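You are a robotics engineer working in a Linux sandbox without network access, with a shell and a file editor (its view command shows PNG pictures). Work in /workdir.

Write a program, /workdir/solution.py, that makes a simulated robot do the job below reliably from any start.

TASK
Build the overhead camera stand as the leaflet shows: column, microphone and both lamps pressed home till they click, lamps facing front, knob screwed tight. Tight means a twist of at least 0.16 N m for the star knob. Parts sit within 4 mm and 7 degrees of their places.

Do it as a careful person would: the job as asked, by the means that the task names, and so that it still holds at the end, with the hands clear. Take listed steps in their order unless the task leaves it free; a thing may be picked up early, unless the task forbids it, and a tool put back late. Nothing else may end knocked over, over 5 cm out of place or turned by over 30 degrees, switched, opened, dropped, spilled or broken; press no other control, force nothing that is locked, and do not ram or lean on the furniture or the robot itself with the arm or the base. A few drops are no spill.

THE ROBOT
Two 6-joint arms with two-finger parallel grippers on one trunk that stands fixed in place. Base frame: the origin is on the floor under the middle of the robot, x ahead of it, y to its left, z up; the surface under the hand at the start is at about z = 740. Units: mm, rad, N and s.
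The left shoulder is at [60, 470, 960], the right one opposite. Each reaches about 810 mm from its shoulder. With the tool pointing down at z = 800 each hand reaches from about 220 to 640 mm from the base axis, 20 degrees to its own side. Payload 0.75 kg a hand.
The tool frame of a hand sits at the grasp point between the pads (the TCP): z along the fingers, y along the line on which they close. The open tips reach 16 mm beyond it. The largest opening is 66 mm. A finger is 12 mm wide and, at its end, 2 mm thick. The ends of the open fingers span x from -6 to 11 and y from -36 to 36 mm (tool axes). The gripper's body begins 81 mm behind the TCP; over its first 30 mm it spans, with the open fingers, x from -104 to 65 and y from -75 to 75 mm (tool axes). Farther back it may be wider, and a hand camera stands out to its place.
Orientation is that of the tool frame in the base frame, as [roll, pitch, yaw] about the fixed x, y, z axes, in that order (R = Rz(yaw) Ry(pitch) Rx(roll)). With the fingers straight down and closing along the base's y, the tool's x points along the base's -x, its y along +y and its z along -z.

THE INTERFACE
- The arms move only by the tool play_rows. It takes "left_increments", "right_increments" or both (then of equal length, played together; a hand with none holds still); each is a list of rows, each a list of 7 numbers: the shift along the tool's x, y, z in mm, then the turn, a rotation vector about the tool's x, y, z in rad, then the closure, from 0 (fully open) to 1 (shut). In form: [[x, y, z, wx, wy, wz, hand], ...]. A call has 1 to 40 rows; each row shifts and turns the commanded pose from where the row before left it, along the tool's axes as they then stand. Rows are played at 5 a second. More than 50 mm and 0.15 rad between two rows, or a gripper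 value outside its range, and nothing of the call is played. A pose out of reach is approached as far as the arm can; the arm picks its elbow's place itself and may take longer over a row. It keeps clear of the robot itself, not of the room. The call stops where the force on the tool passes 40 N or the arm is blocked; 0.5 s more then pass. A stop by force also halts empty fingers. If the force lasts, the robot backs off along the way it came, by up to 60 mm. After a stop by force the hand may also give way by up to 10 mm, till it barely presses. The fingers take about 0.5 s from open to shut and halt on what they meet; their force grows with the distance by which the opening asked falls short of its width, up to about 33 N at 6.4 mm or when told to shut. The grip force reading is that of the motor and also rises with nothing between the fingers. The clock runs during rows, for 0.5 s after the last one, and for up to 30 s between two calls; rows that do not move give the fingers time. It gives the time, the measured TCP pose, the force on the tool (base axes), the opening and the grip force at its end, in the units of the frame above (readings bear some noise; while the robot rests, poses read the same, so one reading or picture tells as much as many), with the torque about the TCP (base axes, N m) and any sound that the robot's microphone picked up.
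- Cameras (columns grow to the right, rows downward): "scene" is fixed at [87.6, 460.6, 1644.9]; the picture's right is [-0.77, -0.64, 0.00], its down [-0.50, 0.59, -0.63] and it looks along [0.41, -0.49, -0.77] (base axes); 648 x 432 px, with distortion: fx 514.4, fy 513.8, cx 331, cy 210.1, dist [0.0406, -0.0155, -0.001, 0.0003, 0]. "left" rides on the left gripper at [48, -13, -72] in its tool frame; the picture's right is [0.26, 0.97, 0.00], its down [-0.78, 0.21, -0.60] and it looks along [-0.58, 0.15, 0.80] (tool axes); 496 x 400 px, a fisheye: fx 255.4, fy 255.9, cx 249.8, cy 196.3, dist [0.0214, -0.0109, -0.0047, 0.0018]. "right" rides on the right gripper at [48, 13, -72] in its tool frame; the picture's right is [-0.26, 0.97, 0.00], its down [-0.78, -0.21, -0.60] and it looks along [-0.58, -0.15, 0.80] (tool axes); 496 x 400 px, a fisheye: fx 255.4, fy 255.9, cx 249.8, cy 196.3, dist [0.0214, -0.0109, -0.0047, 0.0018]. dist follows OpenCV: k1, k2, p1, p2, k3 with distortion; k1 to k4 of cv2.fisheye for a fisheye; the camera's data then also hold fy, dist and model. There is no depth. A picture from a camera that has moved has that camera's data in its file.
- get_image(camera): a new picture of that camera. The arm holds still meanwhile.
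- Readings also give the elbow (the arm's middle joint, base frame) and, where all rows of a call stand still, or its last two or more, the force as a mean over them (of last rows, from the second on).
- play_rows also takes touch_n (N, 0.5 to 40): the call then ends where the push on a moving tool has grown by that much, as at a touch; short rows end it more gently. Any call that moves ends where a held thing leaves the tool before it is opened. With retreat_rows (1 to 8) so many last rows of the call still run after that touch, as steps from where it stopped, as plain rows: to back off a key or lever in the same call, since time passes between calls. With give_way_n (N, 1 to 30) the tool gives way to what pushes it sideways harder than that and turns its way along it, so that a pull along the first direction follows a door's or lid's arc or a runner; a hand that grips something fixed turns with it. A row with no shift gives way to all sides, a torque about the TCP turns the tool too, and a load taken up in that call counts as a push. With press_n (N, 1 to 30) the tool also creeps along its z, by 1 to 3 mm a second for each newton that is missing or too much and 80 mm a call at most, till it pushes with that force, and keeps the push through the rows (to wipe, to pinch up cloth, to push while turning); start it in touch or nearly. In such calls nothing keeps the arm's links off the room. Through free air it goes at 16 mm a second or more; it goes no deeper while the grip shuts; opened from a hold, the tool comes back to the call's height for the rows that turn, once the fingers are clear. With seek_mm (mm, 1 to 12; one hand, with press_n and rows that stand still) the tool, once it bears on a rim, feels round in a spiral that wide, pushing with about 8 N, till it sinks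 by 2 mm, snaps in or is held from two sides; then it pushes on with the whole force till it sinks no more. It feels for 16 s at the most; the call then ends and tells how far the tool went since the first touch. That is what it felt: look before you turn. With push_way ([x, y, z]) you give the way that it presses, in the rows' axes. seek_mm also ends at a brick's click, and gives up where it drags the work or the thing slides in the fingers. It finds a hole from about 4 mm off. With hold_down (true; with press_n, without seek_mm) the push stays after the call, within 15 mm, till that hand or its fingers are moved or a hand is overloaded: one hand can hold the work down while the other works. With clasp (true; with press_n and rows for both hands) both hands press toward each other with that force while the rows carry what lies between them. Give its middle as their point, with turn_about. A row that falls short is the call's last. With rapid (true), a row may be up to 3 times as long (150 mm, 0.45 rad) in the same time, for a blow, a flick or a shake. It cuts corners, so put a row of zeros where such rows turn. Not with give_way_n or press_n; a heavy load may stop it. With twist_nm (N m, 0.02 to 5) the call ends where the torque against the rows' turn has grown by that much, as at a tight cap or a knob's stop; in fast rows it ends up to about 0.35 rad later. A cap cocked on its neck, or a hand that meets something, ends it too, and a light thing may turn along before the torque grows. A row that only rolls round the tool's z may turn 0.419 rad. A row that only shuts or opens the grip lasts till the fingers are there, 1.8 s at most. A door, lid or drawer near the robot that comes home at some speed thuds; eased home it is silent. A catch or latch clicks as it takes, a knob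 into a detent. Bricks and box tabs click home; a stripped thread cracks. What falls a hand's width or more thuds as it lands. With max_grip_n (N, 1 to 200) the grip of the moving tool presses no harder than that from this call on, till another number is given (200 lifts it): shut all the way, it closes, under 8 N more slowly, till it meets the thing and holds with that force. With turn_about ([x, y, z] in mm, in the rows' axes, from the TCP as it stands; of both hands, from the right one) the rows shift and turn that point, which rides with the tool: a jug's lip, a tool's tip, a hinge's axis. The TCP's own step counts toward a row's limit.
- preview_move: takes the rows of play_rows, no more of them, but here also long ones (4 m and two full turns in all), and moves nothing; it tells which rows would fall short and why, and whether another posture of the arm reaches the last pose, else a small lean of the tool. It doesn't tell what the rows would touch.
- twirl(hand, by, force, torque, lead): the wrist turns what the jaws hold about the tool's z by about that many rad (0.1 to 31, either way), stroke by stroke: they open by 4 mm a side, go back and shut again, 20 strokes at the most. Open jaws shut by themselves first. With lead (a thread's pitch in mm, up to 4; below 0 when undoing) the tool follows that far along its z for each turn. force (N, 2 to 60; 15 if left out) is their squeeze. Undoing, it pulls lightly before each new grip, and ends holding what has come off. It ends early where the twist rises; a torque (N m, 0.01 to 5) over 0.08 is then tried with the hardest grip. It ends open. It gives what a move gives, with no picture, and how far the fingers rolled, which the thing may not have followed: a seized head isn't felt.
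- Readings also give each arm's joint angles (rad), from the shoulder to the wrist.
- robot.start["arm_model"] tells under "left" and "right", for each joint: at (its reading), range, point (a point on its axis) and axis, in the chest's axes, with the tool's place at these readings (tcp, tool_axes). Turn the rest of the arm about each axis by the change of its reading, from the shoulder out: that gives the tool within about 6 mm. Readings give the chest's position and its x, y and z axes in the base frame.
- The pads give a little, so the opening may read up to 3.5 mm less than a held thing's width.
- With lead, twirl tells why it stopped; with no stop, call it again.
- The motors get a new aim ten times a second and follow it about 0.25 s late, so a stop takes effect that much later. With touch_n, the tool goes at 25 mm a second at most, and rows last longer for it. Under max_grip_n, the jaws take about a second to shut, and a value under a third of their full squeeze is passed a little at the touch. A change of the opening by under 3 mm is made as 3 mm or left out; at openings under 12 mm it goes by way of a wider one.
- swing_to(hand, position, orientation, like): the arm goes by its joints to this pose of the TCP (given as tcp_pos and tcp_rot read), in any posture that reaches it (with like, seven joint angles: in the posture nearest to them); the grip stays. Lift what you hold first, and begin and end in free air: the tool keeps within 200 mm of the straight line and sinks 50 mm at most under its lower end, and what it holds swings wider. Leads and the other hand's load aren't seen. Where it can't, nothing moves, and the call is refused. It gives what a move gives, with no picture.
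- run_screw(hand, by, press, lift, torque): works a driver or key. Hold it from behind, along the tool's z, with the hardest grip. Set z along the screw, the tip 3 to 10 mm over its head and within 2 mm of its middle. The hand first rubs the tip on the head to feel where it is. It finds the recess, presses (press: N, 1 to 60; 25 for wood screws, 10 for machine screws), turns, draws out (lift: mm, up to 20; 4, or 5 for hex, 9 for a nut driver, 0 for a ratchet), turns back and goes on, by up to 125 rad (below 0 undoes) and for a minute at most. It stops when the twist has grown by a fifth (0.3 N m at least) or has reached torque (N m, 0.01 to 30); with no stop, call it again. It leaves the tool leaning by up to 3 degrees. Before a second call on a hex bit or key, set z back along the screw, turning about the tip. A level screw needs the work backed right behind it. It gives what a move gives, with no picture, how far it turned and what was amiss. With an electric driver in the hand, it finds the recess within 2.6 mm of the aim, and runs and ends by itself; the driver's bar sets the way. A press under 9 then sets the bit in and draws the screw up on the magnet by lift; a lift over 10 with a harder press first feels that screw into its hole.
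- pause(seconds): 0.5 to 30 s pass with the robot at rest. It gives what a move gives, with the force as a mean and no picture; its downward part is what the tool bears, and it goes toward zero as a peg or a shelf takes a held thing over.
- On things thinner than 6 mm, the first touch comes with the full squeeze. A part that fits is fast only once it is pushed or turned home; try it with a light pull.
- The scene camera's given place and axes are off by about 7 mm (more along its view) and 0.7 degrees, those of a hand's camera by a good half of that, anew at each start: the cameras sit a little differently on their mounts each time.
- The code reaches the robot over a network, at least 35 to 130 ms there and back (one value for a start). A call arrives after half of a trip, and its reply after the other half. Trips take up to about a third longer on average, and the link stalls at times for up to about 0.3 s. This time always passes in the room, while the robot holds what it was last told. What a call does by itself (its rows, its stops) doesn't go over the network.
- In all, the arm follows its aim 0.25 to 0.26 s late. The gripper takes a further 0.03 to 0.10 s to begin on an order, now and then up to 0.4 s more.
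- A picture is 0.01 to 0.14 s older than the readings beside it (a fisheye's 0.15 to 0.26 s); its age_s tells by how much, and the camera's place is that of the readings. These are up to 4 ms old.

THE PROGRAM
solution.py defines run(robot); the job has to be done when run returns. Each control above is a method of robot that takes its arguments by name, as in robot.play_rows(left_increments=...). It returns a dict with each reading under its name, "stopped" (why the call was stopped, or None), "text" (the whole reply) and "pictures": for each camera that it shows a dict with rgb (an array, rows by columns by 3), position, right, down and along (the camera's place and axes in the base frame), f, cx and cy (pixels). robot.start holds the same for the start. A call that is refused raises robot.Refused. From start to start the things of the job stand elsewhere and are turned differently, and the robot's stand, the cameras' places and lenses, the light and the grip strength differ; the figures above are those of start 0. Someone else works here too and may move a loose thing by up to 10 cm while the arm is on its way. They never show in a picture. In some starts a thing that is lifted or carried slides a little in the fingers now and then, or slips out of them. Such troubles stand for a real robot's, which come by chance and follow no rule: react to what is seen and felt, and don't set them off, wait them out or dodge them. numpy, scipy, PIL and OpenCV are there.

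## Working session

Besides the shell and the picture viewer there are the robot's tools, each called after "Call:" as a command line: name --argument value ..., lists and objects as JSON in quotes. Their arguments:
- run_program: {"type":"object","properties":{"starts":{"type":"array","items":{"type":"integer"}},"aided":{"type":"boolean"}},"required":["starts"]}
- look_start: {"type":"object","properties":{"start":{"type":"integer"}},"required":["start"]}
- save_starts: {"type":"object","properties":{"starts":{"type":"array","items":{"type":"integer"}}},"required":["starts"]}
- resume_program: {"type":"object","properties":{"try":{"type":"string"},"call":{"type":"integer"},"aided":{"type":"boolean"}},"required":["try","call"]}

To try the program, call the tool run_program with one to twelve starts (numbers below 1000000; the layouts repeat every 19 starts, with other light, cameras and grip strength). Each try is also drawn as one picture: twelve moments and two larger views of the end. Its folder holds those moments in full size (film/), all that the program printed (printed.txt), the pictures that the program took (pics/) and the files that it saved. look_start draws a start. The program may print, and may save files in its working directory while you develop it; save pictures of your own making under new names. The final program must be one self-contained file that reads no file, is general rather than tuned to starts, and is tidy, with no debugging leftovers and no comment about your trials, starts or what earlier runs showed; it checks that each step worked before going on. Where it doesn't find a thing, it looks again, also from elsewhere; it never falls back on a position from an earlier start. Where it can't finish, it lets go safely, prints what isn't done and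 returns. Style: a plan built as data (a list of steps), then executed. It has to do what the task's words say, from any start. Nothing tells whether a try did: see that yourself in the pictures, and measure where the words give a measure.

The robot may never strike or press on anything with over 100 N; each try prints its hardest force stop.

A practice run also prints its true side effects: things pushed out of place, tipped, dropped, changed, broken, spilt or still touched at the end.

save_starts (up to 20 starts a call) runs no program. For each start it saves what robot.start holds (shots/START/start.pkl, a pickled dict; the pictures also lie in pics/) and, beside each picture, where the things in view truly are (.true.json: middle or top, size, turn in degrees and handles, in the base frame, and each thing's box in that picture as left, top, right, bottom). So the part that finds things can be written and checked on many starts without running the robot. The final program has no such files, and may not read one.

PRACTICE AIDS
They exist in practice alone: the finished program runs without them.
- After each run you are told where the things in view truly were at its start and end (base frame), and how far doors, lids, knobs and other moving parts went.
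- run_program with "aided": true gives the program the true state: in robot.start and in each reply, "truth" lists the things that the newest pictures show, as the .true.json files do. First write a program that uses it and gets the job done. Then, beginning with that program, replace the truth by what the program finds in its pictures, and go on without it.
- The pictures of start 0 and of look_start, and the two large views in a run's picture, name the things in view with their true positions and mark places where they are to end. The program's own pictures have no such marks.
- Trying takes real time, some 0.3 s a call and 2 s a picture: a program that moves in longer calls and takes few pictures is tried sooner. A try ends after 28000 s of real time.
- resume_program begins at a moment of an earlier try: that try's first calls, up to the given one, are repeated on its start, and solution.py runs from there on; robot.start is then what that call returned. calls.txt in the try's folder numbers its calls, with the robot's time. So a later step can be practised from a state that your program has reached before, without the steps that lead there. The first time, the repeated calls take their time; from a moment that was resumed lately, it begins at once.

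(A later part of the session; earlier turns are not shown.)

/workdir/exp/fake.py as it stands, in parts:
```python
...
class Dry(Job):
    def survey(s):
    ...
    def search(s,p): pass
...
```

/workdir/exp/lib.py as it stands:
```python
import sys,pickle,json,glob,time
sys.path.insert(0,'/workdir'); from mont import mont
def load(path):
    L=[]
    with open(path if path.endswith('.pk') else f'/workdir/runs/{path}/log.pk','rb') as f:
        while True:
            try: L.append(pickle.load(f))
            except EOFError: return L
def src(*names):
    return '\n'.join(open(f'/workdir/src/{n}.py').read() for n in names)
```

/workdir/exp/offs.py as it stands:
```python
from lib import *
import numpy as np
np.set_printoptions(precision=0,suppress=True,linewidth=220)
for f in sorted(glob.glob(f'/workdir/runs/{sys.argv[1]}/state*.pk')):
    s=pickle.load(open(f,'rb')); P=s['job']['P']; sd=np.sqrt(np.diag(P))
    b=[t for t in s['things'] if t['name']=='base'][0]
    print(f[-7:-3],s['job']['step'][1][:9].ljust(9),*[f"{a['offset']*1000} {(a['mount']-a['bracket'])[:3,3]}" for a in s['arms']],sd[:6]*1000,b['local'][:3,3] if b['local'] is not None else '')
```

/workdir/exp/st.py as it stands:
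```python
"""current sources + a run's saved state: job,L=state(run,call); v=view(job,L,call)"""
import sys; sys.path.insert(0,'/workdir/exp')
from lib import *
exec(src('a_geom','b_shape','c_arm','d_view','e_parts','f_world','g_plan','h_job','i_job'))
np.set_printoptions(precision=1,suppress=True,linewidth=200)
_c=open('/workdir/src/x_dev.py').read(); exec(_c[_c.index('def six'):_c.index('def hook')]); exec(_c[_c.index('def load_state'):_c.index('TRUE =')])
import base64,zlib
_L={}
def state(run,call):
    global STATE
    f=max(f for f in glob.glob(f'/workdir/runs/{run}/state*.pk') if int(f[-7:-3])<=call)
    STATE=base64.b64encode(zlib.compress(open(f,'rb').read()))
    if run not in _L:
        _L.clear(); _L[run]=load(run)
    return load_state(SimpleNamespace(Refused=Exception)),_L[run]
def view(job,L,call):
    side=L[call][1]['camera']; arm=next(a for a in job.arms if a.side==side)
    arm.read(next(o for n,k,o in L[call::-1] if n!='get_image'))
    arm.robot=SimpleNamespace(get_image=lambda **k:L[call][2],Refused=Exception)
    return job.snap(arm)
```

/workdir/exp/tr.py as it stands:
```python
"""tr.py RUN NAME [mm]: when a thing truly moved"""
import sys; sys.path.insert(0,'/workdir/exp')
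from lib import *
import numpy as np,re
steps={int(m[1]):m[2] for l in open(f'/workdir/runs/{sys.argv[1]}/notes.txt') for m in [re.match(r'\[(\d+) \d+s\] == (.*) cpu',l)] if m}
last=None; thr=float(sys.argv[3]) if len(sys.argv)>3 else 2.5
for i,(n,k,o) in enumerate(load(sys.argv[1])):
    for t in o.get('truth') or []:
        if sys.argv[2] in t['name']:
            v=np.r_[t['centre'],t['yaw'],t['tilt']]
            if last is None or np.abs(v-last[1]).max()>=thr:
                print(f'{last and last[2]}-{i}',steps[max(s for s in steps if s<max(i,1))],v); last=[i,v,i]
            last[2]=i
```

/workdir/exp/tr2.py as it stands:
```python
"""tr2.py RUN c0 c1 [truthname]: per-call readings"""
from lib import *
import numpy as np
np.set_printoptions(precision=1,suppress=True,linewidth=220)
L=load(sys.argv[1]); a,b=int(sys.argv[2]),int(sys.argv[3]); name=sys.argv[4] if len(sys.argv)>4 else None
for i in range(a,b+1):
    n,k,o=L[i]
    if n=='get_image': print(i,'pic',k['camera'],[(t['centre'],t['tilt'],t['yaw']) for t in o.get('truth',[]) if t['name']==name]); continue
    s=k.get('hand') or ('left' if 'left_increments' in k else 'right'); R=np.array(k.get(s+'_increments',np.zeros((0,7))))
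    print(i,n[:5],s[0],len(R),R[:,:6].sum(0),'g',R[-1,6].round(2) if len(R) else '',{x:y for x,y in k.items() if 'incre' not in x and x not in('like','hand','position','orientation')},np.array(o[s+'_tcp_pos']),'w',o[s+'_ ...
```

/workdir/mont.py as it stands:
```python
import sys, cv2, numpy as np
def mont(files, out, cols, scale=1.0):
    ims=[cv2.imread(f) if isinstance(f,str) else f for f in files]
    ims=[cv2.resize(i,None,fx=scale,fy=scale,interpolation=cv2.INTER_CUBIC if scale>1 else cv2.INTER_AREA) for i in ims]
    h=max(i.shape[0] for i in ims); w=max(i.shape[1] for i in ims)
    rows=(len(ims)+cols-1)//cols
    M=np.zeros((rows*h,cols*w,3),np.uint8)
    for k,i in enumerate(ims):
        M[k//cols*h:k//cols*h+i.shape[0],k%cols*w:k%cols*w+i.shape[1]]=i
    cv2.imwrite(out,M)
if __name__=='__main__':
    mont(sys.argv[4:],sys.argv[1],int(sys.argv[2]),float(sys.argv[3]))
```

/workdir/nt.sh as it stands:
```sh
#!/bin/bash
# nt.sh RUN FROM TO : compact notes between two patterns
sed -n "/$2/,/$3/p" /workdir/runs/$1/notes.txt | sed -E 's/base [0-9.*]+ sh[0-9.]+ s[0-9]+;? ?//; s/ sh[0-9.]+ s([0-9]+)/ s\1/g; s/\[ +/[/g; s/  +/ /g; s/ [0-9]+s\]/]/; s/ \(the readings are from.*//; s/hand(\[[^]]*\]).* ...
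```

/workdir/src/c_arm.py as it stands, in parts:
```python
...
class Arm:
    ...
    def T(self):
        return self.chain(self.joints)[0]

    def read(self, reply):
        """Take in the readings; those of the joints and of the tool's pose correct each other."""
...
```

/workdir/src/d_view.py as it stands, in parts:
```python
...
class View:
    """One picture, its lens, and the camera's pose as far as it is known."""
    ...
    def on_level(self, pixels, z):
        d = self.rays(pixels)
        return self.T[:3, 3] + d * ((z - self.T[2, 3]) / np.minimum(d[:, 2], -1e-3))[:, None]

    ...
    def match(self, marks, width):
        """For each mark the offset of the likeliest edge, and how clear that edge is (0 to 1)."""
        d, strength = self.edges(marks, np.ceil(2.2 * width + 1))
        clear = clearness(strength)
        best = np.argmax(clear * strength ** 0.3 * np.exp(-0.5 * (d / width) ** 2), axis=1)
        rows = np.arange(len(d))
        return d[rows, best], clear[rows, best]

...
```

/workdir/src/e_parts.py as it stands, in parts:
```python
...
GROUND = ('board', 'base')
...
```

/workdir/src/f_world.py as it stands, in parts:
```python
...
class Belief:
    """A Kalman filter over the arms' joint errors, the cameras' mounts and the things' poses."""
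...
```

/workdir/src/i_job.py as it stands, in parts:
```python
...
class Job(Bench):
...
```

```bash
cd /workdir/exp; cat > /tmp/t.py <<'E'
from st import *
job,L=state('016_start34',538)
arm=job.arms[1]
for c in range(549,578):
    n,k,o=L[c]
    if n=='get_image': continue
    arm.read(o); rows=np.array(k.get('right_increments',k.get('left_increments',[[0]*7])))
    print(c,n[:5],[x[0] for x in k if 'incr' in x],len(rows),rows[0,:3],np.round(rows[0,3:6],2).tolist(),'|',arm.T[:3,3],np.round(arm.q,2).tolist(),round(o['clock']),o['stopped'])
print(L[558][2]['text'][-900:])
E
PYTHONPATH=$PYTHONPATH:. python3 /tmp/t.py 2>&1 | cut -c1-330; grep -h "out of reach" ../runs/01[56]_*/notes.txt | grep -v "^\[[56]" | cut -c1-200 | head -20
```

```text
549 play_ ['r'] 15 [-8.3  5.6 -9.3] [-0.01, 0.01, 0.02] | [ 252.  -214.   873.2] [0.7, -0.05, 2.42, 0.72, 0.59, -1.5] 1226 None
551 play_ ['r'] 40 [ -2.1   3.7 -13.2] [-0.01, 0.02, 0.02] | [ 196.1 -233.2  847.8] [0.91, 0.01, 2.37, 0.27, 0.79, -0.56] 1243 None
552 play_ ['r'] 17 [-2.3  5.3 -2.5] [-0.02, -0.04, 0.04] | [ 161.1 -226.8  854.8] [0.91, -0.1, 2.52, 0.58, 0.68, -0.57] 1246 None
554 play_ ['r'] 23 [-1.8 -5.4 -6.5] [-0.08, 0.08, -0.06] | [ 308.1 -155.6  929.3] [0.77, 0.78, 1.05, 0.31, 2.16, -1.59] 1252 None
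556 play_ ['r'] 39 [-7.8 -6.5  2.4] [-0.09, 0.02, -0.09] | [ 306.1 -153.5  927.1] [0.78, 0.8, 1.03, 0.31, 2.18, -1.62] 1254 None
558 play_ ['r'] 40 [-5.9 -6.4  2. ] [-0.08, 0.01, -0.1] | [ 306.5 -154.   928. ] [0.78, 0.81, 1.02, 0.3, 2.2, -1.63] 1258 None
559 play_ ['r'] 2 [0. 0. 0.] [0.0, 0.0, 0.0] | [ 306.6 -154.   928. ] [0.78, 0.81, 1.02, 0.3, 2.2, -1.63] 1259 None
561 play_ ['r'] 40 [  3.4 -16.3 -13. ] [-0.11, -0.02, -0.07] | [ 306.6 -154.   927.9] [0.78, 0.81, 1.02, 0.3, 2.2, -1.63] 1261 None
562 play_ ['r'] 2 [0. 0. 0.] [0.0, 0.0, 0.0] | [ 306.8 -153.9  928. ] [0.78, 0.81, 1.02, 0.3, 2.2, -1.63] 1262 None
564 play_ ['r'] 40 [  3.5 -16.5 -13.1] [-0.11, -0.02, -0.07] | [ 306.9 -154.   927.9] [0.78, 0.81, 1.02, 0.3, 2.2, -1.63] 1264 None
565 play_ ['r'] 2 [0. 0. 0.] [0.0, 0.0, 0.0] | [ 306.8 -154.   927.9] [0.78, 0.81, 1.02, 0.3, 2.2, -1.63] 1266 None
567 play_ ['r'] 40 [  3.6 -16.6 -13.2] [-0.11, -0.02, -0.07] | [ 306.9 -154.   927.9] [0.78, 0.81, 1.02, 0.3, 2.2, -1.63] 1268 None
568 play_ ['r'] 2 [0. 0. 0.] [0.0, 0.0, 0.0] | [ 306.9 -154.   927.9] [0.78, 0.81, 1.02, 0.3, 2.2, -1.63] 1269 None
570 play_ ['r'] 40 [  3.6 -16.6 -13.2] [-0.11, -0.02, -0.07] | [ 306.9 -154.   927.7] [0.78, 0.81, 1.02, 0.3, 2.2, -1.63] 1271 None
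571 play_ ['r'] 2 [0. 0. 0.] [0.0, 0.0, 0.0] | [ 306.9 -154.   927.7] [0.78, 0.81, 1.02, 0.3, 2.2, -1.63] 1272 None
573 play_ ['r'] 40 [  3.6 -16.7 -13.2] [-0.11, -0.02, -0.07] | [ 307.  -154.1  927.7] [0.78, 0.81, 1.02, 0.3, 2.2, -1.63] 1274 None
574 play_ ['r'] 5 [ 2.  -2.1  0.7] [0.0, -0.0, 0.02] | [ 307.2 -153.9  927.5] [0.78, 0.81, 1.02, 0.3, 2.19, -1.63] 1276 None
575 play_ ['l'] 31 [ 1.8  1.2 -1.3] [-0.0, 0.02, -0.0] | [ 316.8 -165.   918.5] [0.75, 0.82, 1.03, 0.27, 2.19, -1.71] 1282 stopped in row 26 (left hand): the force on the tool passed its limit at 40 N (the readings are from after the stop) (hand on the other arm); the commanded pose is now the measured one
576 play_ ['r'] 19 [-0.7 18.7  4.4] [-0.05, 0.04, -0.12] | [ 306.1 -177.2  921.4] [0.77, 0.79, 1.11, 0.23, 2.19, -1.86] 1283 None
577 play_ ['r'] 9 [10.6 -2.7  4.7] [-0.01, 0.02, -0.08] | [ 335.2 -163.3  914.1] [0.76, 0.84, 0.97, 0.2, 2.17, -2.03] 1285 None
 [329.1, 503.0, 1033.9]
left_tcp_rot: [3.122, -0.012, -3.119]
left_wrist_force: [1.2, 1.1, -0.2]
left_ft_torque: [0.01, -0.03, -0.03]
left_grip_width: 65.8
left_grip_force: 0.1
left_joint angles: [-0.106, -0.278, 0.0, 1.953, -0.021, 1.478, -0.082]
left_elbow: [35.0, 466.9, 1265.1]
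right_tcp_pos: [306.4, -157.1, 927.1]
right_tcp_rot: [2.257, 0.337, -0.831]
right_wrist_force: [-2.7, -8.2, 3.3]
right_ft_torque: [0.43, -0.34, -0.51]
right_grip_width: 65.7
right_grip_force: 0.2
right_joint angles: [0.782, 0.81, 0.0, 1.023, 0.302, 2.196, -1.628]
right_elbow: [243.2, -287.9, 1124.1]
right hand out of reach, approached as far as the arm can: row 1 (row 1: joint 5 at its end (1 is at the shoulder); short by 8.0 mm and 0.122 rad)
right joints allow a turn about the tool's z of: [4.712, -1.396]
chest position: [0.1, -0.2, 960.0]
chest axes: [[1.0, 0.0, 0.0], [0.0, 1.0, 0.0001], [0.0, -0.0001, 1.0]]
```

View /workdir/start0/pics/000_scene.png

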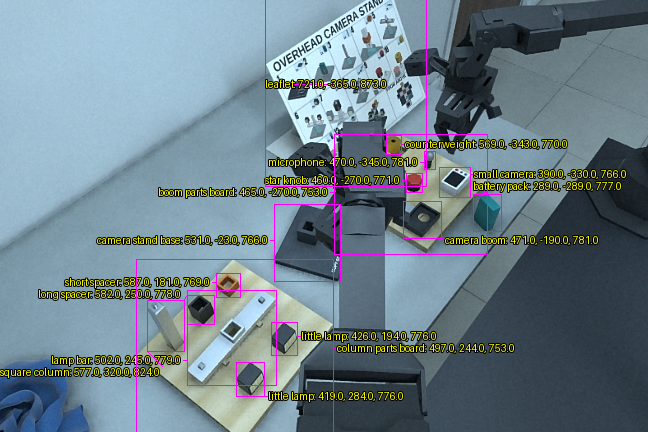

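```bash
cd /workdir/exp; cat > /tmp/t.py <<'E'
from st import *
s=pickle.load(open('/workdir/shots/0/start.pkl','rb')); v=View(s['pictures']['scene'])
print('table',v.on_level([(565,146),(440,328),(500,138),(10,285),(260,100)],740))
for z in (800,833,850): print('slab',z,v.on_level([(412,410),(595,168),(500,292)],z))
print(s['arm_model']['right']['range'])
for n in range(19):
    D=[t for f in glob.glob(f'/workdir/shots/{n}/**/*.true.json',recursive=True) for j in [json.load(open(f))] for t in (j if isinstance(j,list) else j.get('things',j.get('truth')))]
    b=[t['centre'][:2] for t in D if t['name']=='boom parts board'][:1]; d=[t['centre'][:2] for t in D if 'drape' in t['name']][:1]
    print(n,b,d,end='; ')
E
PYTHONPATH=$PYTHONPATH:. python3 /tmp/t.py 2>&1 | cut -c1-1200
cat > /tmp/q.py <<'E'
import re,glob,collections,numpy as np
D=collections.defaultdict(list)
for f in glob.glob('/workdir/runs/01[56]_*/notes.txt'):
    L=open(f).read().split('\n')
    for i,l in enumerate(L):
        m=re.match(r'\[\d+ \d+s\] took (\D+?) (left|right) cost',l)
        if m:
            x=[k for k in L[max(i-6,0):i] if ' look ' in k][-2:]
            for k in x[:1]:
                mm=re.search(m[1]+r' ([\d.]+)\*([\d.]+)',k)
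                if mm: D[m[1]].append((float(mm[1]),float(mm[2])))
for k,v in D.items(): v=np.array(v); print(k,len(v),np.sort(v[:,0])[:4],np.median(v[:,0]),'agree',np.sort(v[:,1])[:3],np.median(v[:,1]))
E
python3 /tmp/q.py
```

```text
table [[ 247.  -646.5  740. ]
 [ 217.5  -19.3  740. ]
 [ 385.8 -570.1  740. ]
 [ 933.9  453.8  740. ]
 [ 966.2 -285.7  740. ]]
slab 800 [[ 166.7  163.5  800. ]
 [ 154.8 -547.6  800. ]
 [ 162.7 -122.3  800. ]]
slab 833 [[ 163.6  175.2  833. ]
 [ 152.2 -508.2  833. ]
 [ 159.7  -99.5  833. ]]
slab 850 [[ 162.   181.1  850. ]
 [ 150.8 -487.9  850. ]
 [ 158.2  -87.8  850. ]]
[[-3.05433, 3.05433], [-1.81514, 1.22173], [0.0, 0.0], [0.03491, 3.10669], [-3.05433, 3.05433], [-1.8326, 2.19911], [-3.05433, 3.05433]]
0 [[465.0, -270.0]] []; 1 [[526.0, -270.0]] []; 2 [[415.0, -320.0]] []; 3 [[465.0, -220.0]] []; 4 [[465.0, -320.0]] []; 5 [[415.0, -270.0]] []; 6 [[465.0, -320.0]] []; 7 [[415.0, -370.0]] []; 8 [[415.0, -220.0]] []; 9 [[415.0, -270.0]] []; 10 [[502.0, -270.0]] []; 11 [[415.0, -170.0]] []; 12 [[415.0, -170.0]] []; 13 [[415.0, -170.0]] []; 14 [[515.0, -270.0]] []; 15 [[465.0, -270.0]] []; 16 [[465.0, -370.0]] []; 17 [[415.0, -220.0]] []; 18 [[465.0, -220.0]] []; 
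base 58 [0.71 0.74 0.74 0.74] 0.83 agree [0.95 0.96 0.96] 0.98
battery 20 [0.66 0.68 0.69 0.72] 0.775 agree [0.78 0.78 0.78] 0.905
column 20 [0.5  0.55 0.63 0.64] 0.715 agree [0.56 0.56 0.57] 0.61
short spacer 21 [0.67 0.69 0.74 0.76] 0.79 agree [0.94 0.95 0.95] 0.97
lamp bar 21 [0.68 0.73 0.75 0.77] 0.84 agree [0.82 0.83 0.83] 0.87
left lamp 20 [0.78 0.81 0.82 0.84] 0.875 agree [0.97 0.97 0.97] 0.985
right lamp 30 [0.86 0.87 0.88 0.9 ] 0.935 agree [0.96 0.96 0.97] 0.98
long spacer 20 [0.69 0.74 0.75 0.79] 0.83 agree [0.92 0.94 0.96] 1.0
boom 20 [0.72 0.76 0.77 0.77] 0.82 agree [0.82 0.82 0.82] 0.86
knob 19 [0.85 0.86 0.89 0.9 ] 0.92 agree [0.92 0.93 0.94] 0.96
counterweight 18 [0.54 0.67 0.68 0.8 ] 0.87 agree [0.68 0.83 0.85] 0.945
microphone 18 [0.64 0.64 0.67 0.67] 0.785 agree [0.75 0.8  0.84] 0.91
camera 19 [0.83 0.84 0.85 0.85] 0.89 agree [0.74 0.8  0.85] 0.91
```

```bash
cd /workdir; ./nt.sh 016_start14 '== do_press column' '== do_fit lamp bar' 170 | head -50;  ./nt.sh 016_start14 '== do_fit long spacer' '== do_fit knob' 170 | grep -v "short" | head -30; cd exp; python3 tr.py 016_start14 'camera stand base' | cut -c1-150 | tail -14
```

```text
[120] == do_press column cpu 28
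[123] look r stand 0.78; column 0.74*0.61 s0 miss[0. 0. 1.] t0.0 y-0.1 ERR[-0.7 -0.1 -0. ] tt0/0
[128] do_press short [0.2 -9. -35.2] F [-6.7 0.2 32.9]
[129] < play_rows stopped in row 3 (right hand): the force on the tool passed its limit at 41 N
[129] do_press short [-2.3 -13.4 -51.4] F [-6.7 0.2 32.9]
[133] look r stand 0.83; base 0.90*0.95 s1
[133] choose column 0.41 at[-0.1 -0. 1.3] t0.2 y-0.1
[136] look r stand 0.83; column 0.72*0.64 s0 miss[-0. -0. 0.2] t0.0 y-0.0 ERR[-0.7 -0.1 -0.7] tt0/0
[141] < play_rows heard: snap stopped in row 8 (right hand): the force on the tool passed its limit at 41 N
[141] do_press short [-8. -2.6 -35. ] F [2.2 -0.7 38.1]
[145] look r stand 0.84; base 0.90*0.98 s0
[145] choose column 0.42 at[0. 0. -0.4] t0.1 y-0.4
[145] == do_fit short spacer cpu 30
[149] look l short spacer 0.84*0.97 s1
[152] look l short spacer 0.89*0.99 s1
[154] took short spacer left cost 3.7 w29.6 c[0 0 15] open45.6 lean 32/32 read w28.8 [633.8 182.8 757.1] t0.2 y-92.3
[155] do_fit short [-0.2 -0.6 3.6] F [-0.1 0.2 -2.5]
[156] look l short spacer 0.87*1.00 s0 h[1.6 -0. 7.8]
[158] look l BELIED; short spacer 0.88*0.99 s0 miss[-2.1 -0.7 134.8] t0.4 y0.0 ERR[0.2 -20.6 -0.2] tt0/0 h[1.6 -0. 7.8]; column NONE
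[160] look l stand 0.77; short spacer 0.86*0.98 s0 h[1.6 -0. 7.8]
[162] look l stand 0.86; short spacer 0.89*0.99 s0 miss[0. -0.4 138.1] t0.3 y-0.3 ERR[0.6 1.1 0.1] tt0/0 h[1.6 -0. 7.8]; column 0.83*0.98 s1
[164] look l stand 0.87; short spacer 0.89*0.96 s0 miss[0.4 0.2 118.5] t0.2 y0.1 ERR[1. 0.7 -0.5] tt0/0 h[1.6 -0. 7.8]; column 0.93*0.95 s0
[165] work_in short [0.3 0.1 -0.1] F [1. -0.8 1.6] miss [0.2 -0.3 104.1]
[166] sink short [0. 0. -1.2] F [1.6 -1.3 1.9] miss [0.4 -0.2 95.3]
[167] sink short [0.2 0.3 -0.9] F [1.3 -0.4 1.2] miss [0.8 -0.4 66.3]
[168] sink short [0. 0.6 -2.1] F [1.8 -0.9 2.3] miss [1.4 -0.4 38.4]
[169] sink short [-0. -0. -0.7] F [1.6 0.1 1.4] miss [1.4 -0.5 9. ]
[170] sink short [0.1 -0.5 -0.2] F [0.1 1.7 1.4] miss [0.9 -0.6 4.2]
[172] look l stand 0.85; short spacer 0.92*0.96 s1 miss[0.6 -0.5 4.1] t0.2 y-0.0 ERR[0.8 0.4 -0.9] tt0/0 h[1.7 -0.1 7.6]; column 0.82*0.79 s1
[177] look l stand 0.84; column 0.85*0.90 s1
[177] choose short spacer 0.76 at[0.4 -0.4 -0.7] t0.5 y0.1
[177] == do_fit lamp bar cpu 34
[292] == do_fit long spacer cpu 75
[295] look l long spacer 0.90*1.00 s1
[298] look l long spacer 0.88*1.00 s0
[300] took long spacer left cost 1.6 w29.6 c[0 0 26] open45.6 lean 32/32 read w28.8 [636.5 253.1 757.2] t0.2 y-92.3
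[302] look l long spacer 0.83*1.00 s0 h[2.9 0.1 9.5]
[304] look l stand 0.26; long spacer 0.79*1.00 s0 miss[-12.9 0.4 86.5] t0.5 y0.1 ERR[-10.4 -19.5 1.5] tt1/0 h[2.9 0.1 9.4]; column 0.64*0.56 s1
[306] look l stand 0.78; long spacer 0.82*1.00 s0 h[2.9 0.1 9.5]
[308] look l stand 0.90; long spacer 0.84*1.00 s0 miss[-0.9 1.9 92. ] t0.0 y0.3 ERR[-0.4 -0.2 1. ] tt0/0 h[2.9 0.1 9.4]; column 0.91*0.98 s0
[310] look l stand 0.86; long spacer 0.83*1.00 s0 miss[-0.6 1.4 70.9] t0.1 y0.0 ERR[0. 0.3 0.9] tt0/0 h[2.9 0.1 9.4]; column 0.84*0.92 s1
[316] look l stand 0.80; long spacer 0.89*1.00 s1 miss[-0.6 -0.3 0.1] t0.2 y-0.2 ERR[0.2 0.7 0.1] tt0/0 h[3.1 -0. 9.4]; column 0.76*0.78 s1
[321] look l stand 0.84; column 0.71*0.86 s1
[321] choose long spacer 0.74 at[-0.2 -0.2 0. ] t0.3 y-0.3
[321] == do_fit boom cpu 80
[324] look r boom 0.81*0.86 s2
[327] look r boom 0.81*0.84 s1
[329] took boom right cost 0.8 w31 c[0 0 22] open47 lean 8/8 read w30.5 [557.6 -195.4 765.7] t0.2 y-90.7
[331] look r boom 0.85*0.78 s1 h[2.9 0.2 9.5]
[333] look r stand 0.48; boom 0.83*0.94 s1 miss[-0.9 -19.1 44.5] t0.5 y0.1 ERR[-1.1 1. -1.1] tt0/0 h[3. 0.2 9.5]; column NONE
[335] look r stand 0.81; boom 0.78*0.92 s1 h[3.1 0.3 9.5]
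[337] look r stand 0.75; boom 0.80*0.91 s0 miss[-0.4 -0. 51.7] t0.3 y-0.1 ERR[-0.8 0.6 -0.2] tt1/0 h[3. 0.2 9.5]; column NONE
[339] look r stand 0.73; boom 0.82*0.88 s0 miss[0.4 -0.2 29.4] t0.4 y-0.1 ERR[-0. 0.4 -0.6] tt1/0 h[3. 0.2 9.5]; column NONE
[344] look r stand 0.74; boom 0.82*0.94 s0 miss[-0.3 0.5 0.1] t0.2 y-0.1 ERR[0.3 0.3 -0.6] tt0/0 h[3. 0.2 9.5]; column NONE
[349] look r stand 0.78; column NONE
[349] choose boom 0.77 at[-0.2 0.4 0.1] t1.9 y-0.0
[349] == do_fit knob cpu 84
None-0 do_find base [550. -35. 766. -95.   0.]
32-33 new base [519. -44. 766. -98.   0.]
47-48 new base [442. -48. 766. -94.   0.]
48-49 new base [428. -42. 766. -92.   0.]
62-63 new base [387. -46. 766. -91.   0.]
63-64 new base [384. -45. 766. -91.   0.]
```

```bash
cd /workdir; grep -h -A6 "SEARCH" runs/01[456]_*/notes.txt | grep "choose" | cut -d']' -f2- | awk '{$1="";print}' | cut -c1-70 | sort | head -40; grep -h "choose" runs/016_*/notes.txt | grep -v " at" | awk '$1 ~ /^\[(1[0-9]|2[0-9])$/' | sed -E 's/.*choose ([a-z ]+) ([0-9.]+).*/\1 \2/' | sort | awk '{k=$0; sub(/ [0-9.]+$/,"",k); a[k]=a[k]" "$NF} END{for(k in a) print k":"a[k]}'
```

```text
 base 0.0
 base 0.0
 base 0.39 [384.4 -42.1 740. ] t0.0 y-89.1
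 base 0.4 [383.5 -41.9 740. ] t0.0 y-88.9
 camera 0.34 [ 212.5 -221.1 740. ] t0.0 y0.0
 camera 0.35 [ 244.8 -193.5 770.9] t90.6 y-73.6
 camera 0.35 [244.1 -39.7 761. ] t90.0 y80.0
 camera 0.44 [ 266.4 -396. 747.8] t86.1 y-101.1
 camera 0.47 [ 205.7 -138. 747.2] t89.7 y1.3
 camera 0.47 [ 270.8 -153.7 776. ] t99.8 y4.9
 camera 0.74 [ 449.7 -331. 756.7] t1.1 y-89.9
 knob 0.71 [ 400. -142.3 754.9] t87.2 y-15.9
 lamp bar 0.72 [554.8 273.8 765.1] t0.3 y94.4
 left lamp 0.7 [424.5 178.9 757.4] t0.1 y100.6
 left lamp 0.77 [414. 270.3 757.1] t0.3 y-89.0
 microphone 0.52 [ 381.3 -273.1 764.3] t84.0 y54.1
 microphone 0.58 [ 437.3 -427.4 765.8] t83.8 y-117.2
 microphone 0.63 [ 436.7 -350.4 764.8] t83.8 y-172.9
 microphone 0.65 [ 443.5 -349.9 766.5] t85.6 y-162.2
 right lamp 0.56 [537.2 49.6 738.4] t0.4 y-136.5
 right lamp 0.79 [461.4 268.7 758.4] t0.7 y-88.2
 short spacer 0.43 [536. -45.9 738.3] t0.8 y96.2
counterweight: 0.0 0.0 0.0 0.0 0.0 0.0 0.0 0.0 0.0 0.0 0.0 0.0 0.59 0.65 0.7 0.73 0.74 0.75 0.77 0.77 0.77 0.78 0.79 0.81
column: 0.43 0.46 0.47 0.48 0.49 0.49 0.5 0.52 0.52 0.52 0.53 0.58
camera: 0.7 0.71 0.72 0.73 0.74 0.74 0.75 0.75 0.76 0.77 0.81 0.81
battery: 0.0 0.0 0.0 0.0 0.0 0.0 0.0 0.0 0.66 0.67 0.69 0.7 0.7 0.73 0.76 0.76 0.79 0.79 0.79 0.84
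short spacer: 0.5 0.51 0.56 0.59 0.6 0.6 0.61 0.62 0.62 0.63 0.63 0.66
left board: 0.63 0.67 0.68 0.72 0.74 0.75 0.75 0.75 0.78 0.79 0.84 0.85
boom: 0.59 0.61 0.62 0.66 0.66 0.67 0.67 0.68 0.69 0.69 0.71 0.71
base: 0.58 0.6 0.6 0.6 0.61 0.61 0.62 0.62 0.62 0.63 0.65 0.67
right lamp: 0.62 0.7 0.71 0.71 0.73 0.73 0.75 0.75 0.75 0.75 0.75 0.76
microphone: 0.0 0.0 0.0 0.0 0.0 0.0 0.0 0.0 0.0 0.49 0.52 0.57 0.6 0.6 0.62 0.65 0.66 0.66 0.7 0.71 0.72
lamp bar: 0.65 0.67 0.68 0.68 0.69 0.69 0.7 0.72 0.72 0.74 0.74 0.75
knob: 0.72 0.72 0.72 0.74 0.74 0.75 0.76 0.76 0.77 0.78 0.79 0.8
long spacer: 0.0 0.35 0.47 0.58 0.6 0.62 0.62 0.62 0.63 0.63 0.66 0.66 0.69
left lamp: 0.68 0.69 0.72 0.75 0.75 0.76 0.78 0.79 0.79 0.8 0.8 0.8
```

```bash
cd /workdir; ./nt.sh 016_start14 '== do_find' '== do_fit battery' 150 | grep -v "choose [^b]\|choose bo\|choose bat\| short \["; cd exp; python3 offs.py 016_start14 | cut -c1-170 | head -12; cd ..; ls runs/016_start14/v00[012]*.jpg | tr '\n' ' '
```

```text
[0] == do_find base cpu 1
[8] look r 
[10] look r 
[12] look r 
[12] choose base 0.6 [561.8 -43.6 739.9] t0.0 y-95.8
[18] look l 
[20] look l 
[22] look l stand 0.81
[22] offsets [-28.3 6.3 -9.1 51.7 31.3 -4.7] [-11. -0.3 -1.4 4.2 -21.6 -75.8] [-8.6 1.1 9.3] [0.2 1.6 0.4] leaflet [657.9 39.6]
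[22] == new base cpu 10
[25] look r stand 0.85; base 0.85*0.97 s2
[27] look r stand 0.75; base 0.75*0.98 s2
[30] look r stand 0.75; base 0.75*0.98 s1
[32] took base right cost 5.2 w31.7 c[48 -45 31] open47.7 lean 16/16 read w31.8 [559. -39.4 740.1] t0.2 y-95.5
[40] look r stand 0.74; base 0.74*0.98 s1
[42] look r stand 0.84; base 0.84*0.99 s1
[45] look r stand 0.85; base 0.85*0.99 s1
[47] took base right cost 3.0 w39.6 c[0 20 36] open55.6 lean 32/32 read w39.8 [525. -47.8 740.1] t0.1 y-99.0
[55] look r stand 0.85; base 0.85*0.98 s1
[57] look r stand 0.84; base 0.84*0.97 s1
[60] look r stand 0.85; base 0.85*0.99 s0
[62] took base right cost 2.5 w39.6 c[0 20 36] open55.6 lean 16/16 read w40.0 [436.4 -45.4 740. ] t0.1 y-92.6
[70] look r stand 0.84; base 0.84*0.99 s1
[70] base at [391.9 -48. 740. ] t0.0 y-90.9 [3.5]
[70] == do_fit battery cpu 23
0000 base      [0. 0. 0. 0. 0. 0.] [0. 0. 0.] [0. 0. 0. 0. 0. 0.] [0. 0. 0.] [35. 35. 35. 35. 35. 35.] 
0070 battery   [-28.   7. -10.  52.  32.  -5.] [-9.  1.  9.] [-11.  -2.   4.   5. -28. -81.] [0. 2. 0.] [1. 2. 3. 2. 4. 3.] [392. -48. 740.]
0094 column    [-28.   7. -10.  52.  32.  -5.] [-9.  1.  9.] [-11.  -2.   5.   7. -28. -80.] [0. 2. 0.] [1. 2. 3. 2. 4. 3.] [392. -48. 740.]
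0120 column    [-33.   6.  -4.  55.  26.  -4.] [-9.  1.  9.] [-14.  -2.   6.   7. -28. -80.] [0. 2. 0.] [1. 2. 3. 2. 3. 3.] [370. -48. 740.]
0145 short spa [-32.   5.  -3.  55.  26.  -4.] [-9.  1.  9.] [-12.  -2.   6.   6. -27. -80.] [0. 2. 0.] [1. 2. 3. 2. 3. 3.] [393. -49. 740.]
0177 lamp bar  [-31.   7.  -3.  55.  25.  -5.] [-9.  1.  9.] [-12.  -2.   6.   6. -27. -80.] [0. 2. 0.] [1. 2. 3. 3. 3. 4.] [370. -48. 740.]
0203 left lamp [-28.   8.  -7.  59.  21.  -8.] [-9.  1.  9.] [-12.  -2.   6.   5. -27. -80.] [0. 2. 0.] [1. 2. 3. 2. 3. 3.] [374. -48. 740.]
0225 left lamp [-29.   5.   1.  52.  17.  -5.] [-9.  1.  9.] [-12.  -2.   5.   5. -27. -80.] [0. 2. 0.] [1. 1. 3. 1. 2. 2.] [373. -48. 740.]
0236 right lam [-30.   5.   0.  54.  19.  -5.] [-9.  1.  9.] [-12.  -2.   5.   5. -27. -80.] [0. 2. 0.] [1. 1. 3. 1. 2. 2.] [373. -48. 740.]
0282 right lam [-27.   4.   0.  54.  19.  -6.] [-9.  1.  9.] [-13.  -3.   6.   7. -27. -82.] [0. 2. 0.] [1. 1. 2. 2. 2. 3.] [392. -49. 740.]
0292 long spac [-27.   4.   0.  54.  19.  -6.] [-9.  1.  9.] [-12.  -1.   5.   6. -26. -82.] [0. 2. 0.] [1. 1. 2. 2. 2. 3.] [392. -49. 740.]
0321 boom      [-29.   4.   0.  59.  15.  -8.] [-9.  1.  9.] [-13.  -1.   4.   6. -26. -81.] [0. 2. 0.] [1. 2. 3. 2. 3. 3.] [374. -48. 740.]
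runs/016_start14/v0008.jpg runs/016_start14/v0010.jpg runs/016_start14/v0012.jpg runs/016_start14/v0018.jpg runs/016_start14/v0020.jpg runs/016_start14/v0022.jpg runs/016_start14/v0025.jpg runs/016_start14/v0027.jpg 
```

```bash
cd /workdir; python3 mont.py tmp/m.png 2 0.85 runs/016_start14/v0012.jpg runs/016_start14/v0018.jpg runs/016_start14/v0020.jpg runs/016_start14/v0022.jpg; grep -h offsets runs/01[56]_*/notes.txt | sed -E 's/.*offsets//; s/leaflet.*//' | cut -c1-140
```

```text
 [-27.9   1.2  -1.   54.   25.9  -6.6] [-10.5  -0.1  -1.5   5.5 -23.7 -78.2] [-8.6  1.3  9.3] [0.  1.8 0.4] 
 [  7.9  -2.3  -2.8 -32.    1.3  -3.2] [ -8.9  -3.3   2.7  12.9   5.6 -86.6] [-3.1  2.3 -6.3] [-0.5  4.3  3. ] 
 [-13.7   9.7 -14.2  25.5 -13.2   6. ] [ 24.9   4.5  -8.5 -76.   -4.2  79. ] [ 3.6  1.7 -2.8] [-0.4  2.2 -6.9] 
 [-13.1   0.1  -0.7  59.5  42.1 -37.2] [ 4.6 -7.9  9.2 13.7 -8.7  4. ] [-1.2 -1.1 -3. ] [-5.9  1.1  4.1] 
 [-17.1  -1.3   1.6  29.2   2.1 -44.6] [-1.6 -7.4  9.7 -7.2 21.4 -4.5] [ 0.8  0.1 -9.1] [ 4.5  1.4 -4.7] 
 [-2.2  1.8 -4.3 19.5 38.5 -1.5] [-19.1  -8.4   9.6  59.7  13.8  26.6] [-1.7 -2.6  1.4] [-1.9 -0.1 -0.7] 
 [ -0.7   0.9  -1.7  22.5 -33.8 -51.8] [-11.2   1.9  -8.3  45.3 -47.3  44.5] [0.9 2.1 0.3] [-1.6  1.3 -4.6] 
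 [-16.2   2.7  -0.4  50.2  -7.2   3.4] [-9.1  0.1 -0.3 21.4  2.8 23.7] [-0.5  0.  -1.8] [-7.7  2.   4.3] 
 [-12.6  -6.3   7.9  16.1 -22.7  -1.1] [-16.9  -9.    8.4  22.3  23.7  11.6] [3.5 0.9 0.5] [ 2.2  3.  -0.6] 
 [-28.3   6.3  -9.1  51.7  31.3  -4.7] [-11.   -0.3  -1.4   4.2 -21.6 -75.8] [-8.6  1.1  9.3] [0.2 1.6 0.4] 
 [  8.8  -4.7   3.5 -27.6  21.5 -10.6] [ 27.2   1.6   2.1 -76.7  23.9  -9.5] [-3.4  3.   3.2] [-0.9 -0.8  2. ] 
 [ 5.3 -2.4  0.2  4.9 25.3 18.8] [ 4.9 -2.   0.6  3.3 -8.  53.6] [ 2.9  0.  -3.4] [-0.2 -3.1  3.6] 
 [-1.7  1.3 -4.3 19.8 36.8 -1.2] [-20.4  -6.3   6.3  60.4  15.2  26. ] [-2.  -2.5  1.4] [-1.9 -0.  -0.9] 
 [  4.8  -9.6  14.7   9.4   2.1 -24.4] [ 10.3  -0.9  -1.3  -2.7 -19.1  12. ] [  7.4  -4.5 -12.6] [ 0.9  2.5 -1.2] 
 [-23.4  -0.4   3.3  78.   12.5  -8.5] [10.3 -5.   7.4 -8.8 -2.2 -8.3] [ 7.2 -3.4 -7.2] [-3.2 -0.6  6.6] 
 [-38.6   6.1  -7.2  91.3 -51.1 -37.8] [-11.4  -9.3   8.9  12.4 -17.6 -56. ] [-2.   0.8  5. ] [0.5 1.9 0.8] 
 [ 6.9 -5.9  5.6 -6.4 -2.5 23.2] [  2.2  -8.4   9.8   9.3 -32.1  58.4] [-4.3  0.1 -1.6] [ 1.2 -0.5 -7.3] 
 [-12.7   9.7 -16.   27.9  -7.5   1.9] [ 27.5   3.7  -4.8 -80.9 -12.   83.7] [ 6.   1.3 -6.1] [ 1.8 -1.5 -2.8] 
 [-13.8  -2.9   4.2  61.2  35.5 -38. ] [  3.8  -7.8  13.8  14.3 -12.7   1.1] [ 1.2  2.5 -3. ] [-0.5  0.4 -4.4] 
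 [-2.4  6.4 -8.9  3.7 -0.2 29.3] [-20.4  -4.8   4.4  49.5  -1.1  17.4] [ 2.2 -1.  -1.1] [ 1.9 -1.1  3.7] 
```

View /workdir/tmp/m.png

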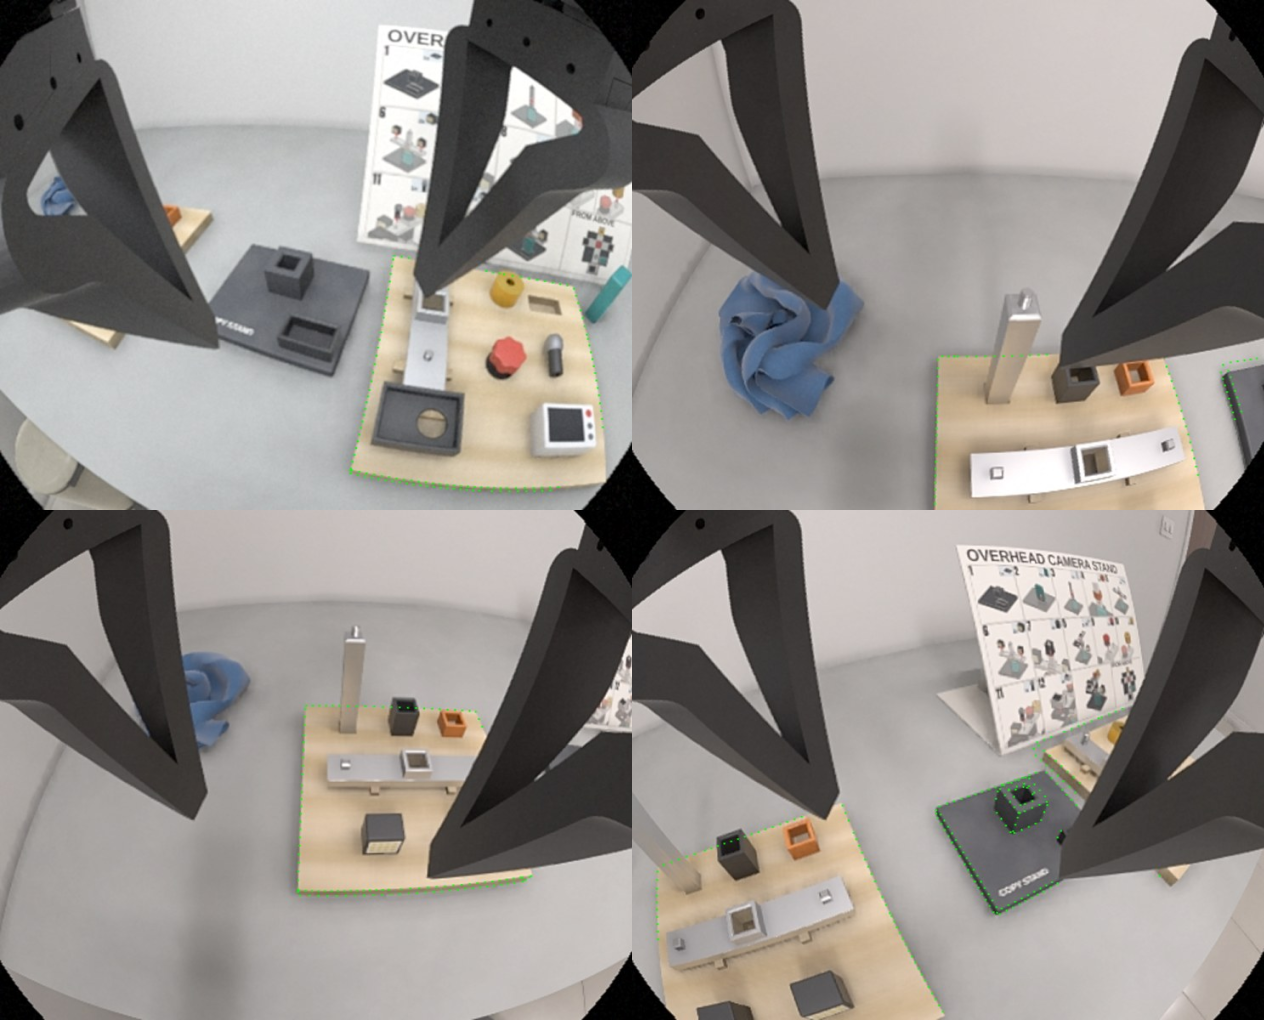

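```bash
cd /workdir/exp; cat smoke2.py; cat > /tmp/t.py <<'E'
from st import *
L=load('016_start14')
class Rep:
    Refused=type('R',(Exception,),{})
    start=L[0][2]; n=0
    def __getattr__(s,name):
        def call(**k):
            s.n+=1
            assert L[s.n][0]==name,(s.n,name,L[s.n][0])
            return L[s.n][2]
        return call
r=Rep(); job=Job(r)
old=Belief.see
def see(s,v,t,*a,**k):
    f=old(s,v,t,*a,**k)
    if f and v.arm.side=='left' and t.kind in GROUND and 12<r.n: print(r.n,t.name,f'e{f.edges:.2f} a{f.agree:.2f} sh{f.share:.2f} n{f.count:.0f} d{f.doubt:.1f} s{f.surprise:.1f}',f.good,t.T[:2,3],[round(a.offset[0]*1000) for a in s.arms])
    return f
Belief.see=see
job.survey()
E
PYTHONPATH=$PYTHONPATH:. python3 /tmp/t.py 2>&1 | cut -c1-200 | tail -22
```

```text
"""smoke2.py RUN N: feed solution.py the logged replies in order as far as the call kinds match (crash test)."""
import sys,os,runpy; sys.path.insert(0,'/workdir/exp')
from lib import *
L=load(sys.argv[1]); os.makedirs('/workdir/tmp/smoke',exist_ok=True); os.chdir('/workdir/tmp/smoke'); os.system('rm -f *')
class Stop(BaseException): pass
class R:
    class Refused(Exception): pass
    start=L[0][2]; k=0; i=0
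    def __getattr__(s,name):
        def call(**k):
            R.k+=1
            if R.k>int(sys.argv[2]): raise Stop()
            json.dumps(k)
            nxt=next(i for i in range(R.i+1,len(L)) if L[i][0]=='get_image')
            if name=='get_image':
                R.i=nxt; return L[nxt][2]
            side='left' if 'left_increments' in k or k.get('hand')=='left' else 'right'
            return next((o for m,kk,o in L[nxt::-1] if m!='get_image'))
        return call
try: runpy.run_path('/workdir/solution.py')['run'](R())
except Stop: pass
os.system('tail -n 25 notes.txt | cut -c1-200')
16 left board e0.68 a0.97 sh0.77 n189 d56.7 s1.4 True [544.1 243.6] [-15, -19]
16 left board e0.69 a0.96 sh0.78 n190 d56.1 s0.9 True [545.4 257.1] [-2, -19]
16 left board e0.69 a0.96 sh0.78 n192 d57.0 s2.5 True [542.  241.3] [-24, -19]
16 left board e0.36 a0.88 sh0.83 n189 d56.8 s1.9 False [557. 209.] [0, -19]
16 left board e0.31 a0.98 sh0.83 n164 d58.3 s2.0 False [605. 229.] [0, -19]
16 left board e0.81 a0.78 sh0.78 n186 d8.6 s1.9 True [549.5 247.2] [-13, -19]
18 left board e0.91 a0.69 sh0.39 n93 d9.1 s2.7 True [555.2 257.2] [-18, -19]
20 left board e0.85 a0.78 sh0.82 n175 d3.0 s1.4 True [553.5 263.7] [-13, -19]
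22 left board e0.87 a0.71 sh0.55 n111 d3.2 s0.6 True [554.1 265.3] [-11, -19]
22 right board e0.83 a0.49 sh0.35 n46 d23.4 s0.8 True [ 521.4 -274.9] [-27, -13]
22 base e0.33 a0.86 sh0.75 n175 d2.6 s1.6 False [559.3 -40.7] [-27, -13]
22 base e0.37 a0.85 sh0.74 n168 d6.1 s0.9 False [559.3 -40.7] [-27, -13]
22 base e0.81 a0.96 sh0.62 n150 d17.1 s1.7 True [540.2 -40.4] [-27, -12]
```

```bash
cd /workdir/exp; python3 tr2.py 016_start14 124 142 'square column' | cut -c1-175; grep -h -B1 -A1 "heard: snap" ../runs/016_*/notes.txt | grep "do_press short" | sed -E 's/.*short//' | tr -s ' ' | awk '{printf "%s | ", $0} END{print ""}' | cut -c1-2200
```

```text
124 play_ r 3 [0. 0. 0. 0. 0. 0.] g 0.83 {} [381.8 -45.9 949.9] w 10.5 F [-3.1 -3.2 -0.9]   [([404.0, -46.0, 839.0], 0, 179.0)]
125 play_ r 10 [ -9.6 -22.5  22.6   0.   -0.   -0. ] g 0.83 {} [401.7 -44.2 935. ] w 10.0 F [-10.5  -8.2   5.3]   [([405.0, -45.0, 839.0], 2, 179.0)]
126 play_ r 5 [ 3.5 -2.2  6.1  0.   0.   0. ] g 0.83 {} [401.8 -43.8 934.9] w 9.8 F [-3.7  1.1 15.8]   [([405.0, -44.0, 839.0], 2, 179.0)]
127 play_ r 5 [ 0.6 -2.   2.5  0.   0.   0. ] g 0.83 {} [402.  -43.7 934.8] w 9.8 F [-9.2 -3.1 11.5]   [([405.0, -44.0, 839.0], 2, 179.0)]
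128 play_ r 8 [ 9.4 -1.1 29.8 -0.   0.1  0. ] g 0.83 {} [402.1 -43.5 934.7] w 9.5 F [-9.  -2.1 31. ]   [([405.0, -44.0, 839.0], 2, 179.0)]
129 play_ r 5 [ 5.   0.5 15.9 -0.   0.  -0. ] g 0.83 {} [401.4 -42.9 934.9] w 10.5 F [-1.1 -0.1  2.7]  stopped in row 3 (right hand): the force on the to [([405.0, -44.0, 839.
130 play_ r 2 [-3.5 -5.7 -9.9  0.  -0.   0. ] g 0.83 {} [403.5 -44.1 935.2] w 10.5 F [-1.2  0.1 -0.6]   [([406.0, -44.0, 839.0], 2, 179.0)]
131 play_ r 7 [ -5.3  -2.6 -41.7   0.   -0.    0. ] g 0.83 {} [408.5 -44.8 971.5] w 10.5 F [-0.8 -1.  -2.4]   [([404.0, -46.0, 839.0], 0, 179.0)]
132 play_ r 3 [0. 0. 0. 0. 0. 0.] g 0.0 {} [409.7 -44.7 975.3] w 66.0 F [ 1.7  0.2 -1.1]   [([404.0, -46.0, 839.0], 0, 179.0)]
133 pic right [([404.0, -46.0, 839.0], 0, 179.0)]
134 swing r 0 [0. 0. 0. 0. 0. 0.] g  {} [412.6 -46.5 975.6] w 66.0 F [-1.6 -0.3  0.8]   [([404.0, -46.0, 839.0], 0, 179.0)]
135 play_ r 8 [10.4  3.6 39.2 -0.   0.1  0. ] g 0.0 {} [411.2 -49.5 941.7] w 66.0 F [-1.3 -1.2  0. ]   [([404.0, -46.0, 839.0], 0, 179.0)]
136 pic right [([404.0, -46.0, 839.0], 0, 179.0)]
137 play_ r 3 [0. 0. 0. 0. 0. 0.] g 0.83 {} [410.6 -49.9 940.3] w 11.0 F [-2.  -1.1  0.5]   [([404.0, -46.0, 839.0], 0, 179.0)]
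138 play_ r 6 [-1.5  1.6 -4.   0.  -0.1 -0. ] g 0.83 {} [410.9 -48.9 935.3] w 11.0 F [4.4 4.8 6.4]   [([404.0, -45.0, 839.0], 0, 179.0)]
139 play_ r 5 [ 4.6  1.8 25.8 -0.   0.1 -0. ] g 0.83 {} [409.8 -47.3 935.1] w 11.0 F [-0.8 -0.9 12.8]   [([403.0, -44.0, 839.0], 1, 180.0)]
140 play_ r 4 [ 1.3  1.   2.7 -0.   0.  -0. ] g 0.83 {} [408.4 -46.3 934.8] w 11.0 F [ 3.4  4.2 19.9]   [([403.0, -44.0, 839.0], 2, 180.0)]
141 play_ r 8 [ 8.4  0.2 30.  -0.   0.1 -0. ] g 0.83 {} [410.6 -49.7 933.9] w 11.0 F [-0.7 -0.3  4.7] snap stopped in row 8 (right hand): the force on the to [([404.0, -45.0, 
142 play_ r 2 [-0.9 -1.2 -4.2  0.  -0.  -0. ] g 0.83 {} [410.4 -49.9 934.1] w 11.0 F [-0.4 -0.9 -0.8]   [([404.0, -46.0, 838.0], 0, 180.0)]
 [ -3.3 4.8 -19. ] F [ 0.7 -0.5 21.1] |  [ -6.3 8.1 -31.2] F [ 3.6 -5.2 31.2] |  [ -4.7 4.8 -12.4] F [ 1.5 -1.4 16.7] |  [ -8.6 9.1 -21.3] F [ 6.7 -6.7 23.9] |  [ -3.1 5.6 -19.3] F [ 0.4 -0.3 14.2] |  [ -6.6 12.5 -34.3] F [ 5.2 -10.4 23.6] |  [ -1.1 3.9 -12.1] F [ 0.5 -3.2 17.8] |  [ -8. -2.6 -35. ] F [ 2.2 -0.7 38.1] |  [ -4.4 6.2 -19.6] F [ 5.3 -5.2 18.8] |  [ -4.4 -3.5 -15. ] F [ 1.5 -0. 15.7] |  [ -8.6 -6.8 -26.9] F [ 4.5 3.1 24. ] |  [ -0.4 -3.4 -16.4] F [-0.8 -1. 15.2] |  [ -2.8 -6.1 -29.5] F [ 3.2 6.1 28.8] |  [ -4. -4.6 -18.6] F [ 1.1 3.6 19.4] |  [ -3.4 4.9 -20.6] F [ 0.4 0.5 16.5] |  [ -6.9 10.4 -34.9] F [ 5.1 -6.6 24.9] |  [ -4.1 -4. -10.8] F [ 3.1 1.2 13.2] |  [ -8.6 -7.9 -20.3] F [ 7.5 5.2 21. ] |  [ -0.9 -3.6 -14.4] F [-1.4 0.3 16.1] |  [ -2.4 -5.7 -25.2] F [-0.7 2.5 24. ] |  [ -2.9 -3.8 -20.4] F [ 1.1 3.4 21.3] |  [ -5.2 5.1 -17.4] F [ 1.2 -0.9 19.2] |  [ -8.5 10. -30.4] F [ 6. -5.5 27.7] |  [ -4.2 -3.8 -13.4] F [ 1.6 0.9 16.5] |  [ -7.7 -7.9 -24.2] F [ 4.9 3.7 26.7] |  [ -1. -3.4 -16.7] F [-0.1 -0.3 14.7] |  [ -2.6 -5.9 -28.5] F [ 2.5 5.4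 27.5] |  [ -3.3 4.4 -22.3] F [ 4.1 -5.3 20.7] |  [ -5. 3.4 -14.5] F [ 0.5 -1.1 20.7] |  [ -5.6 -4.2 -18.5] F [ 2.8 3.6 13.5] |  [ -1.6 3.5 -17.1] F [ 0.1 -0.6 14.2] |  [ -3.7 5.3 -29.8] F [ 2.2 -5.1 22.7] |  [ -2.7 4.5 -22.1] F [ 3.4 -4.1 22.5] |  [ -5.5 8.1 -35.8] F [ 6. -7.7 32.7] |  [ -5.6 4.3 -15.3] F [ 1.9 -1.1 19.6] |  [ -9. 8.6 -26.1] F [ 6.4 -5.9 23.7] |  [ -4.2 -4.6 -16.9] F [ 4. 4.1 18.7] |  [ -7.6 -8.5 -30.4] F [ 6.7 6.3 27.4] |  [ -0.4 3.7 -15.9] F [ 1.1 -3.7 17.4] |  [ -3.8 5. -17.5] F [ 2.2 -3.7 21.1] |  [ -5.6 4.2 -11.9] F [ 2. -2.1 18.2] |  [ -8.5 8.3 -20.8] F [ 6.5 -6.3 23.5] |  [ -2. 6.8 -16.3] F [ 3.9 -7.9 15.7] |  [ -0.3 4.3 -12.5] F [ 0.8 -5. 18.1] |  [ -3.6 4.3 -19.1] F [ 2.7 -3.2 23.6] |  [ -5. 7.6 -31.2] F [ 2.2 -2.8 31.6] |  [ -5.5 2.9 -12.4] F [ 0.6 0.4 14.5] |  [ -8.6 7.1 -21. ] F [ 4.6 -1.8 20.2] |  [ -1.8 7.1 -18.7] F [ 2.6 -7.8 14. ] |  [ -1.5 4.1 -14.9] F [ 0.2 -0.8 18.5] |  [ -3.4 7. -25.2] F [ 4. -9.3 31. ] |  [ -3.5 -3.6 -22.5] F [ 2.4 3.6 22.4] |  [ -5.1 -6.4 -36.5] F [ 3.4 4.7 30.5] |  [ -3.9 4.6 -17.4] F [ 0.9 -0.9 14.8] |  [ -5. -4.7 -14.5] F [ 2.4 1.5 16. ] |  [ -8.5 -8.1 -
```

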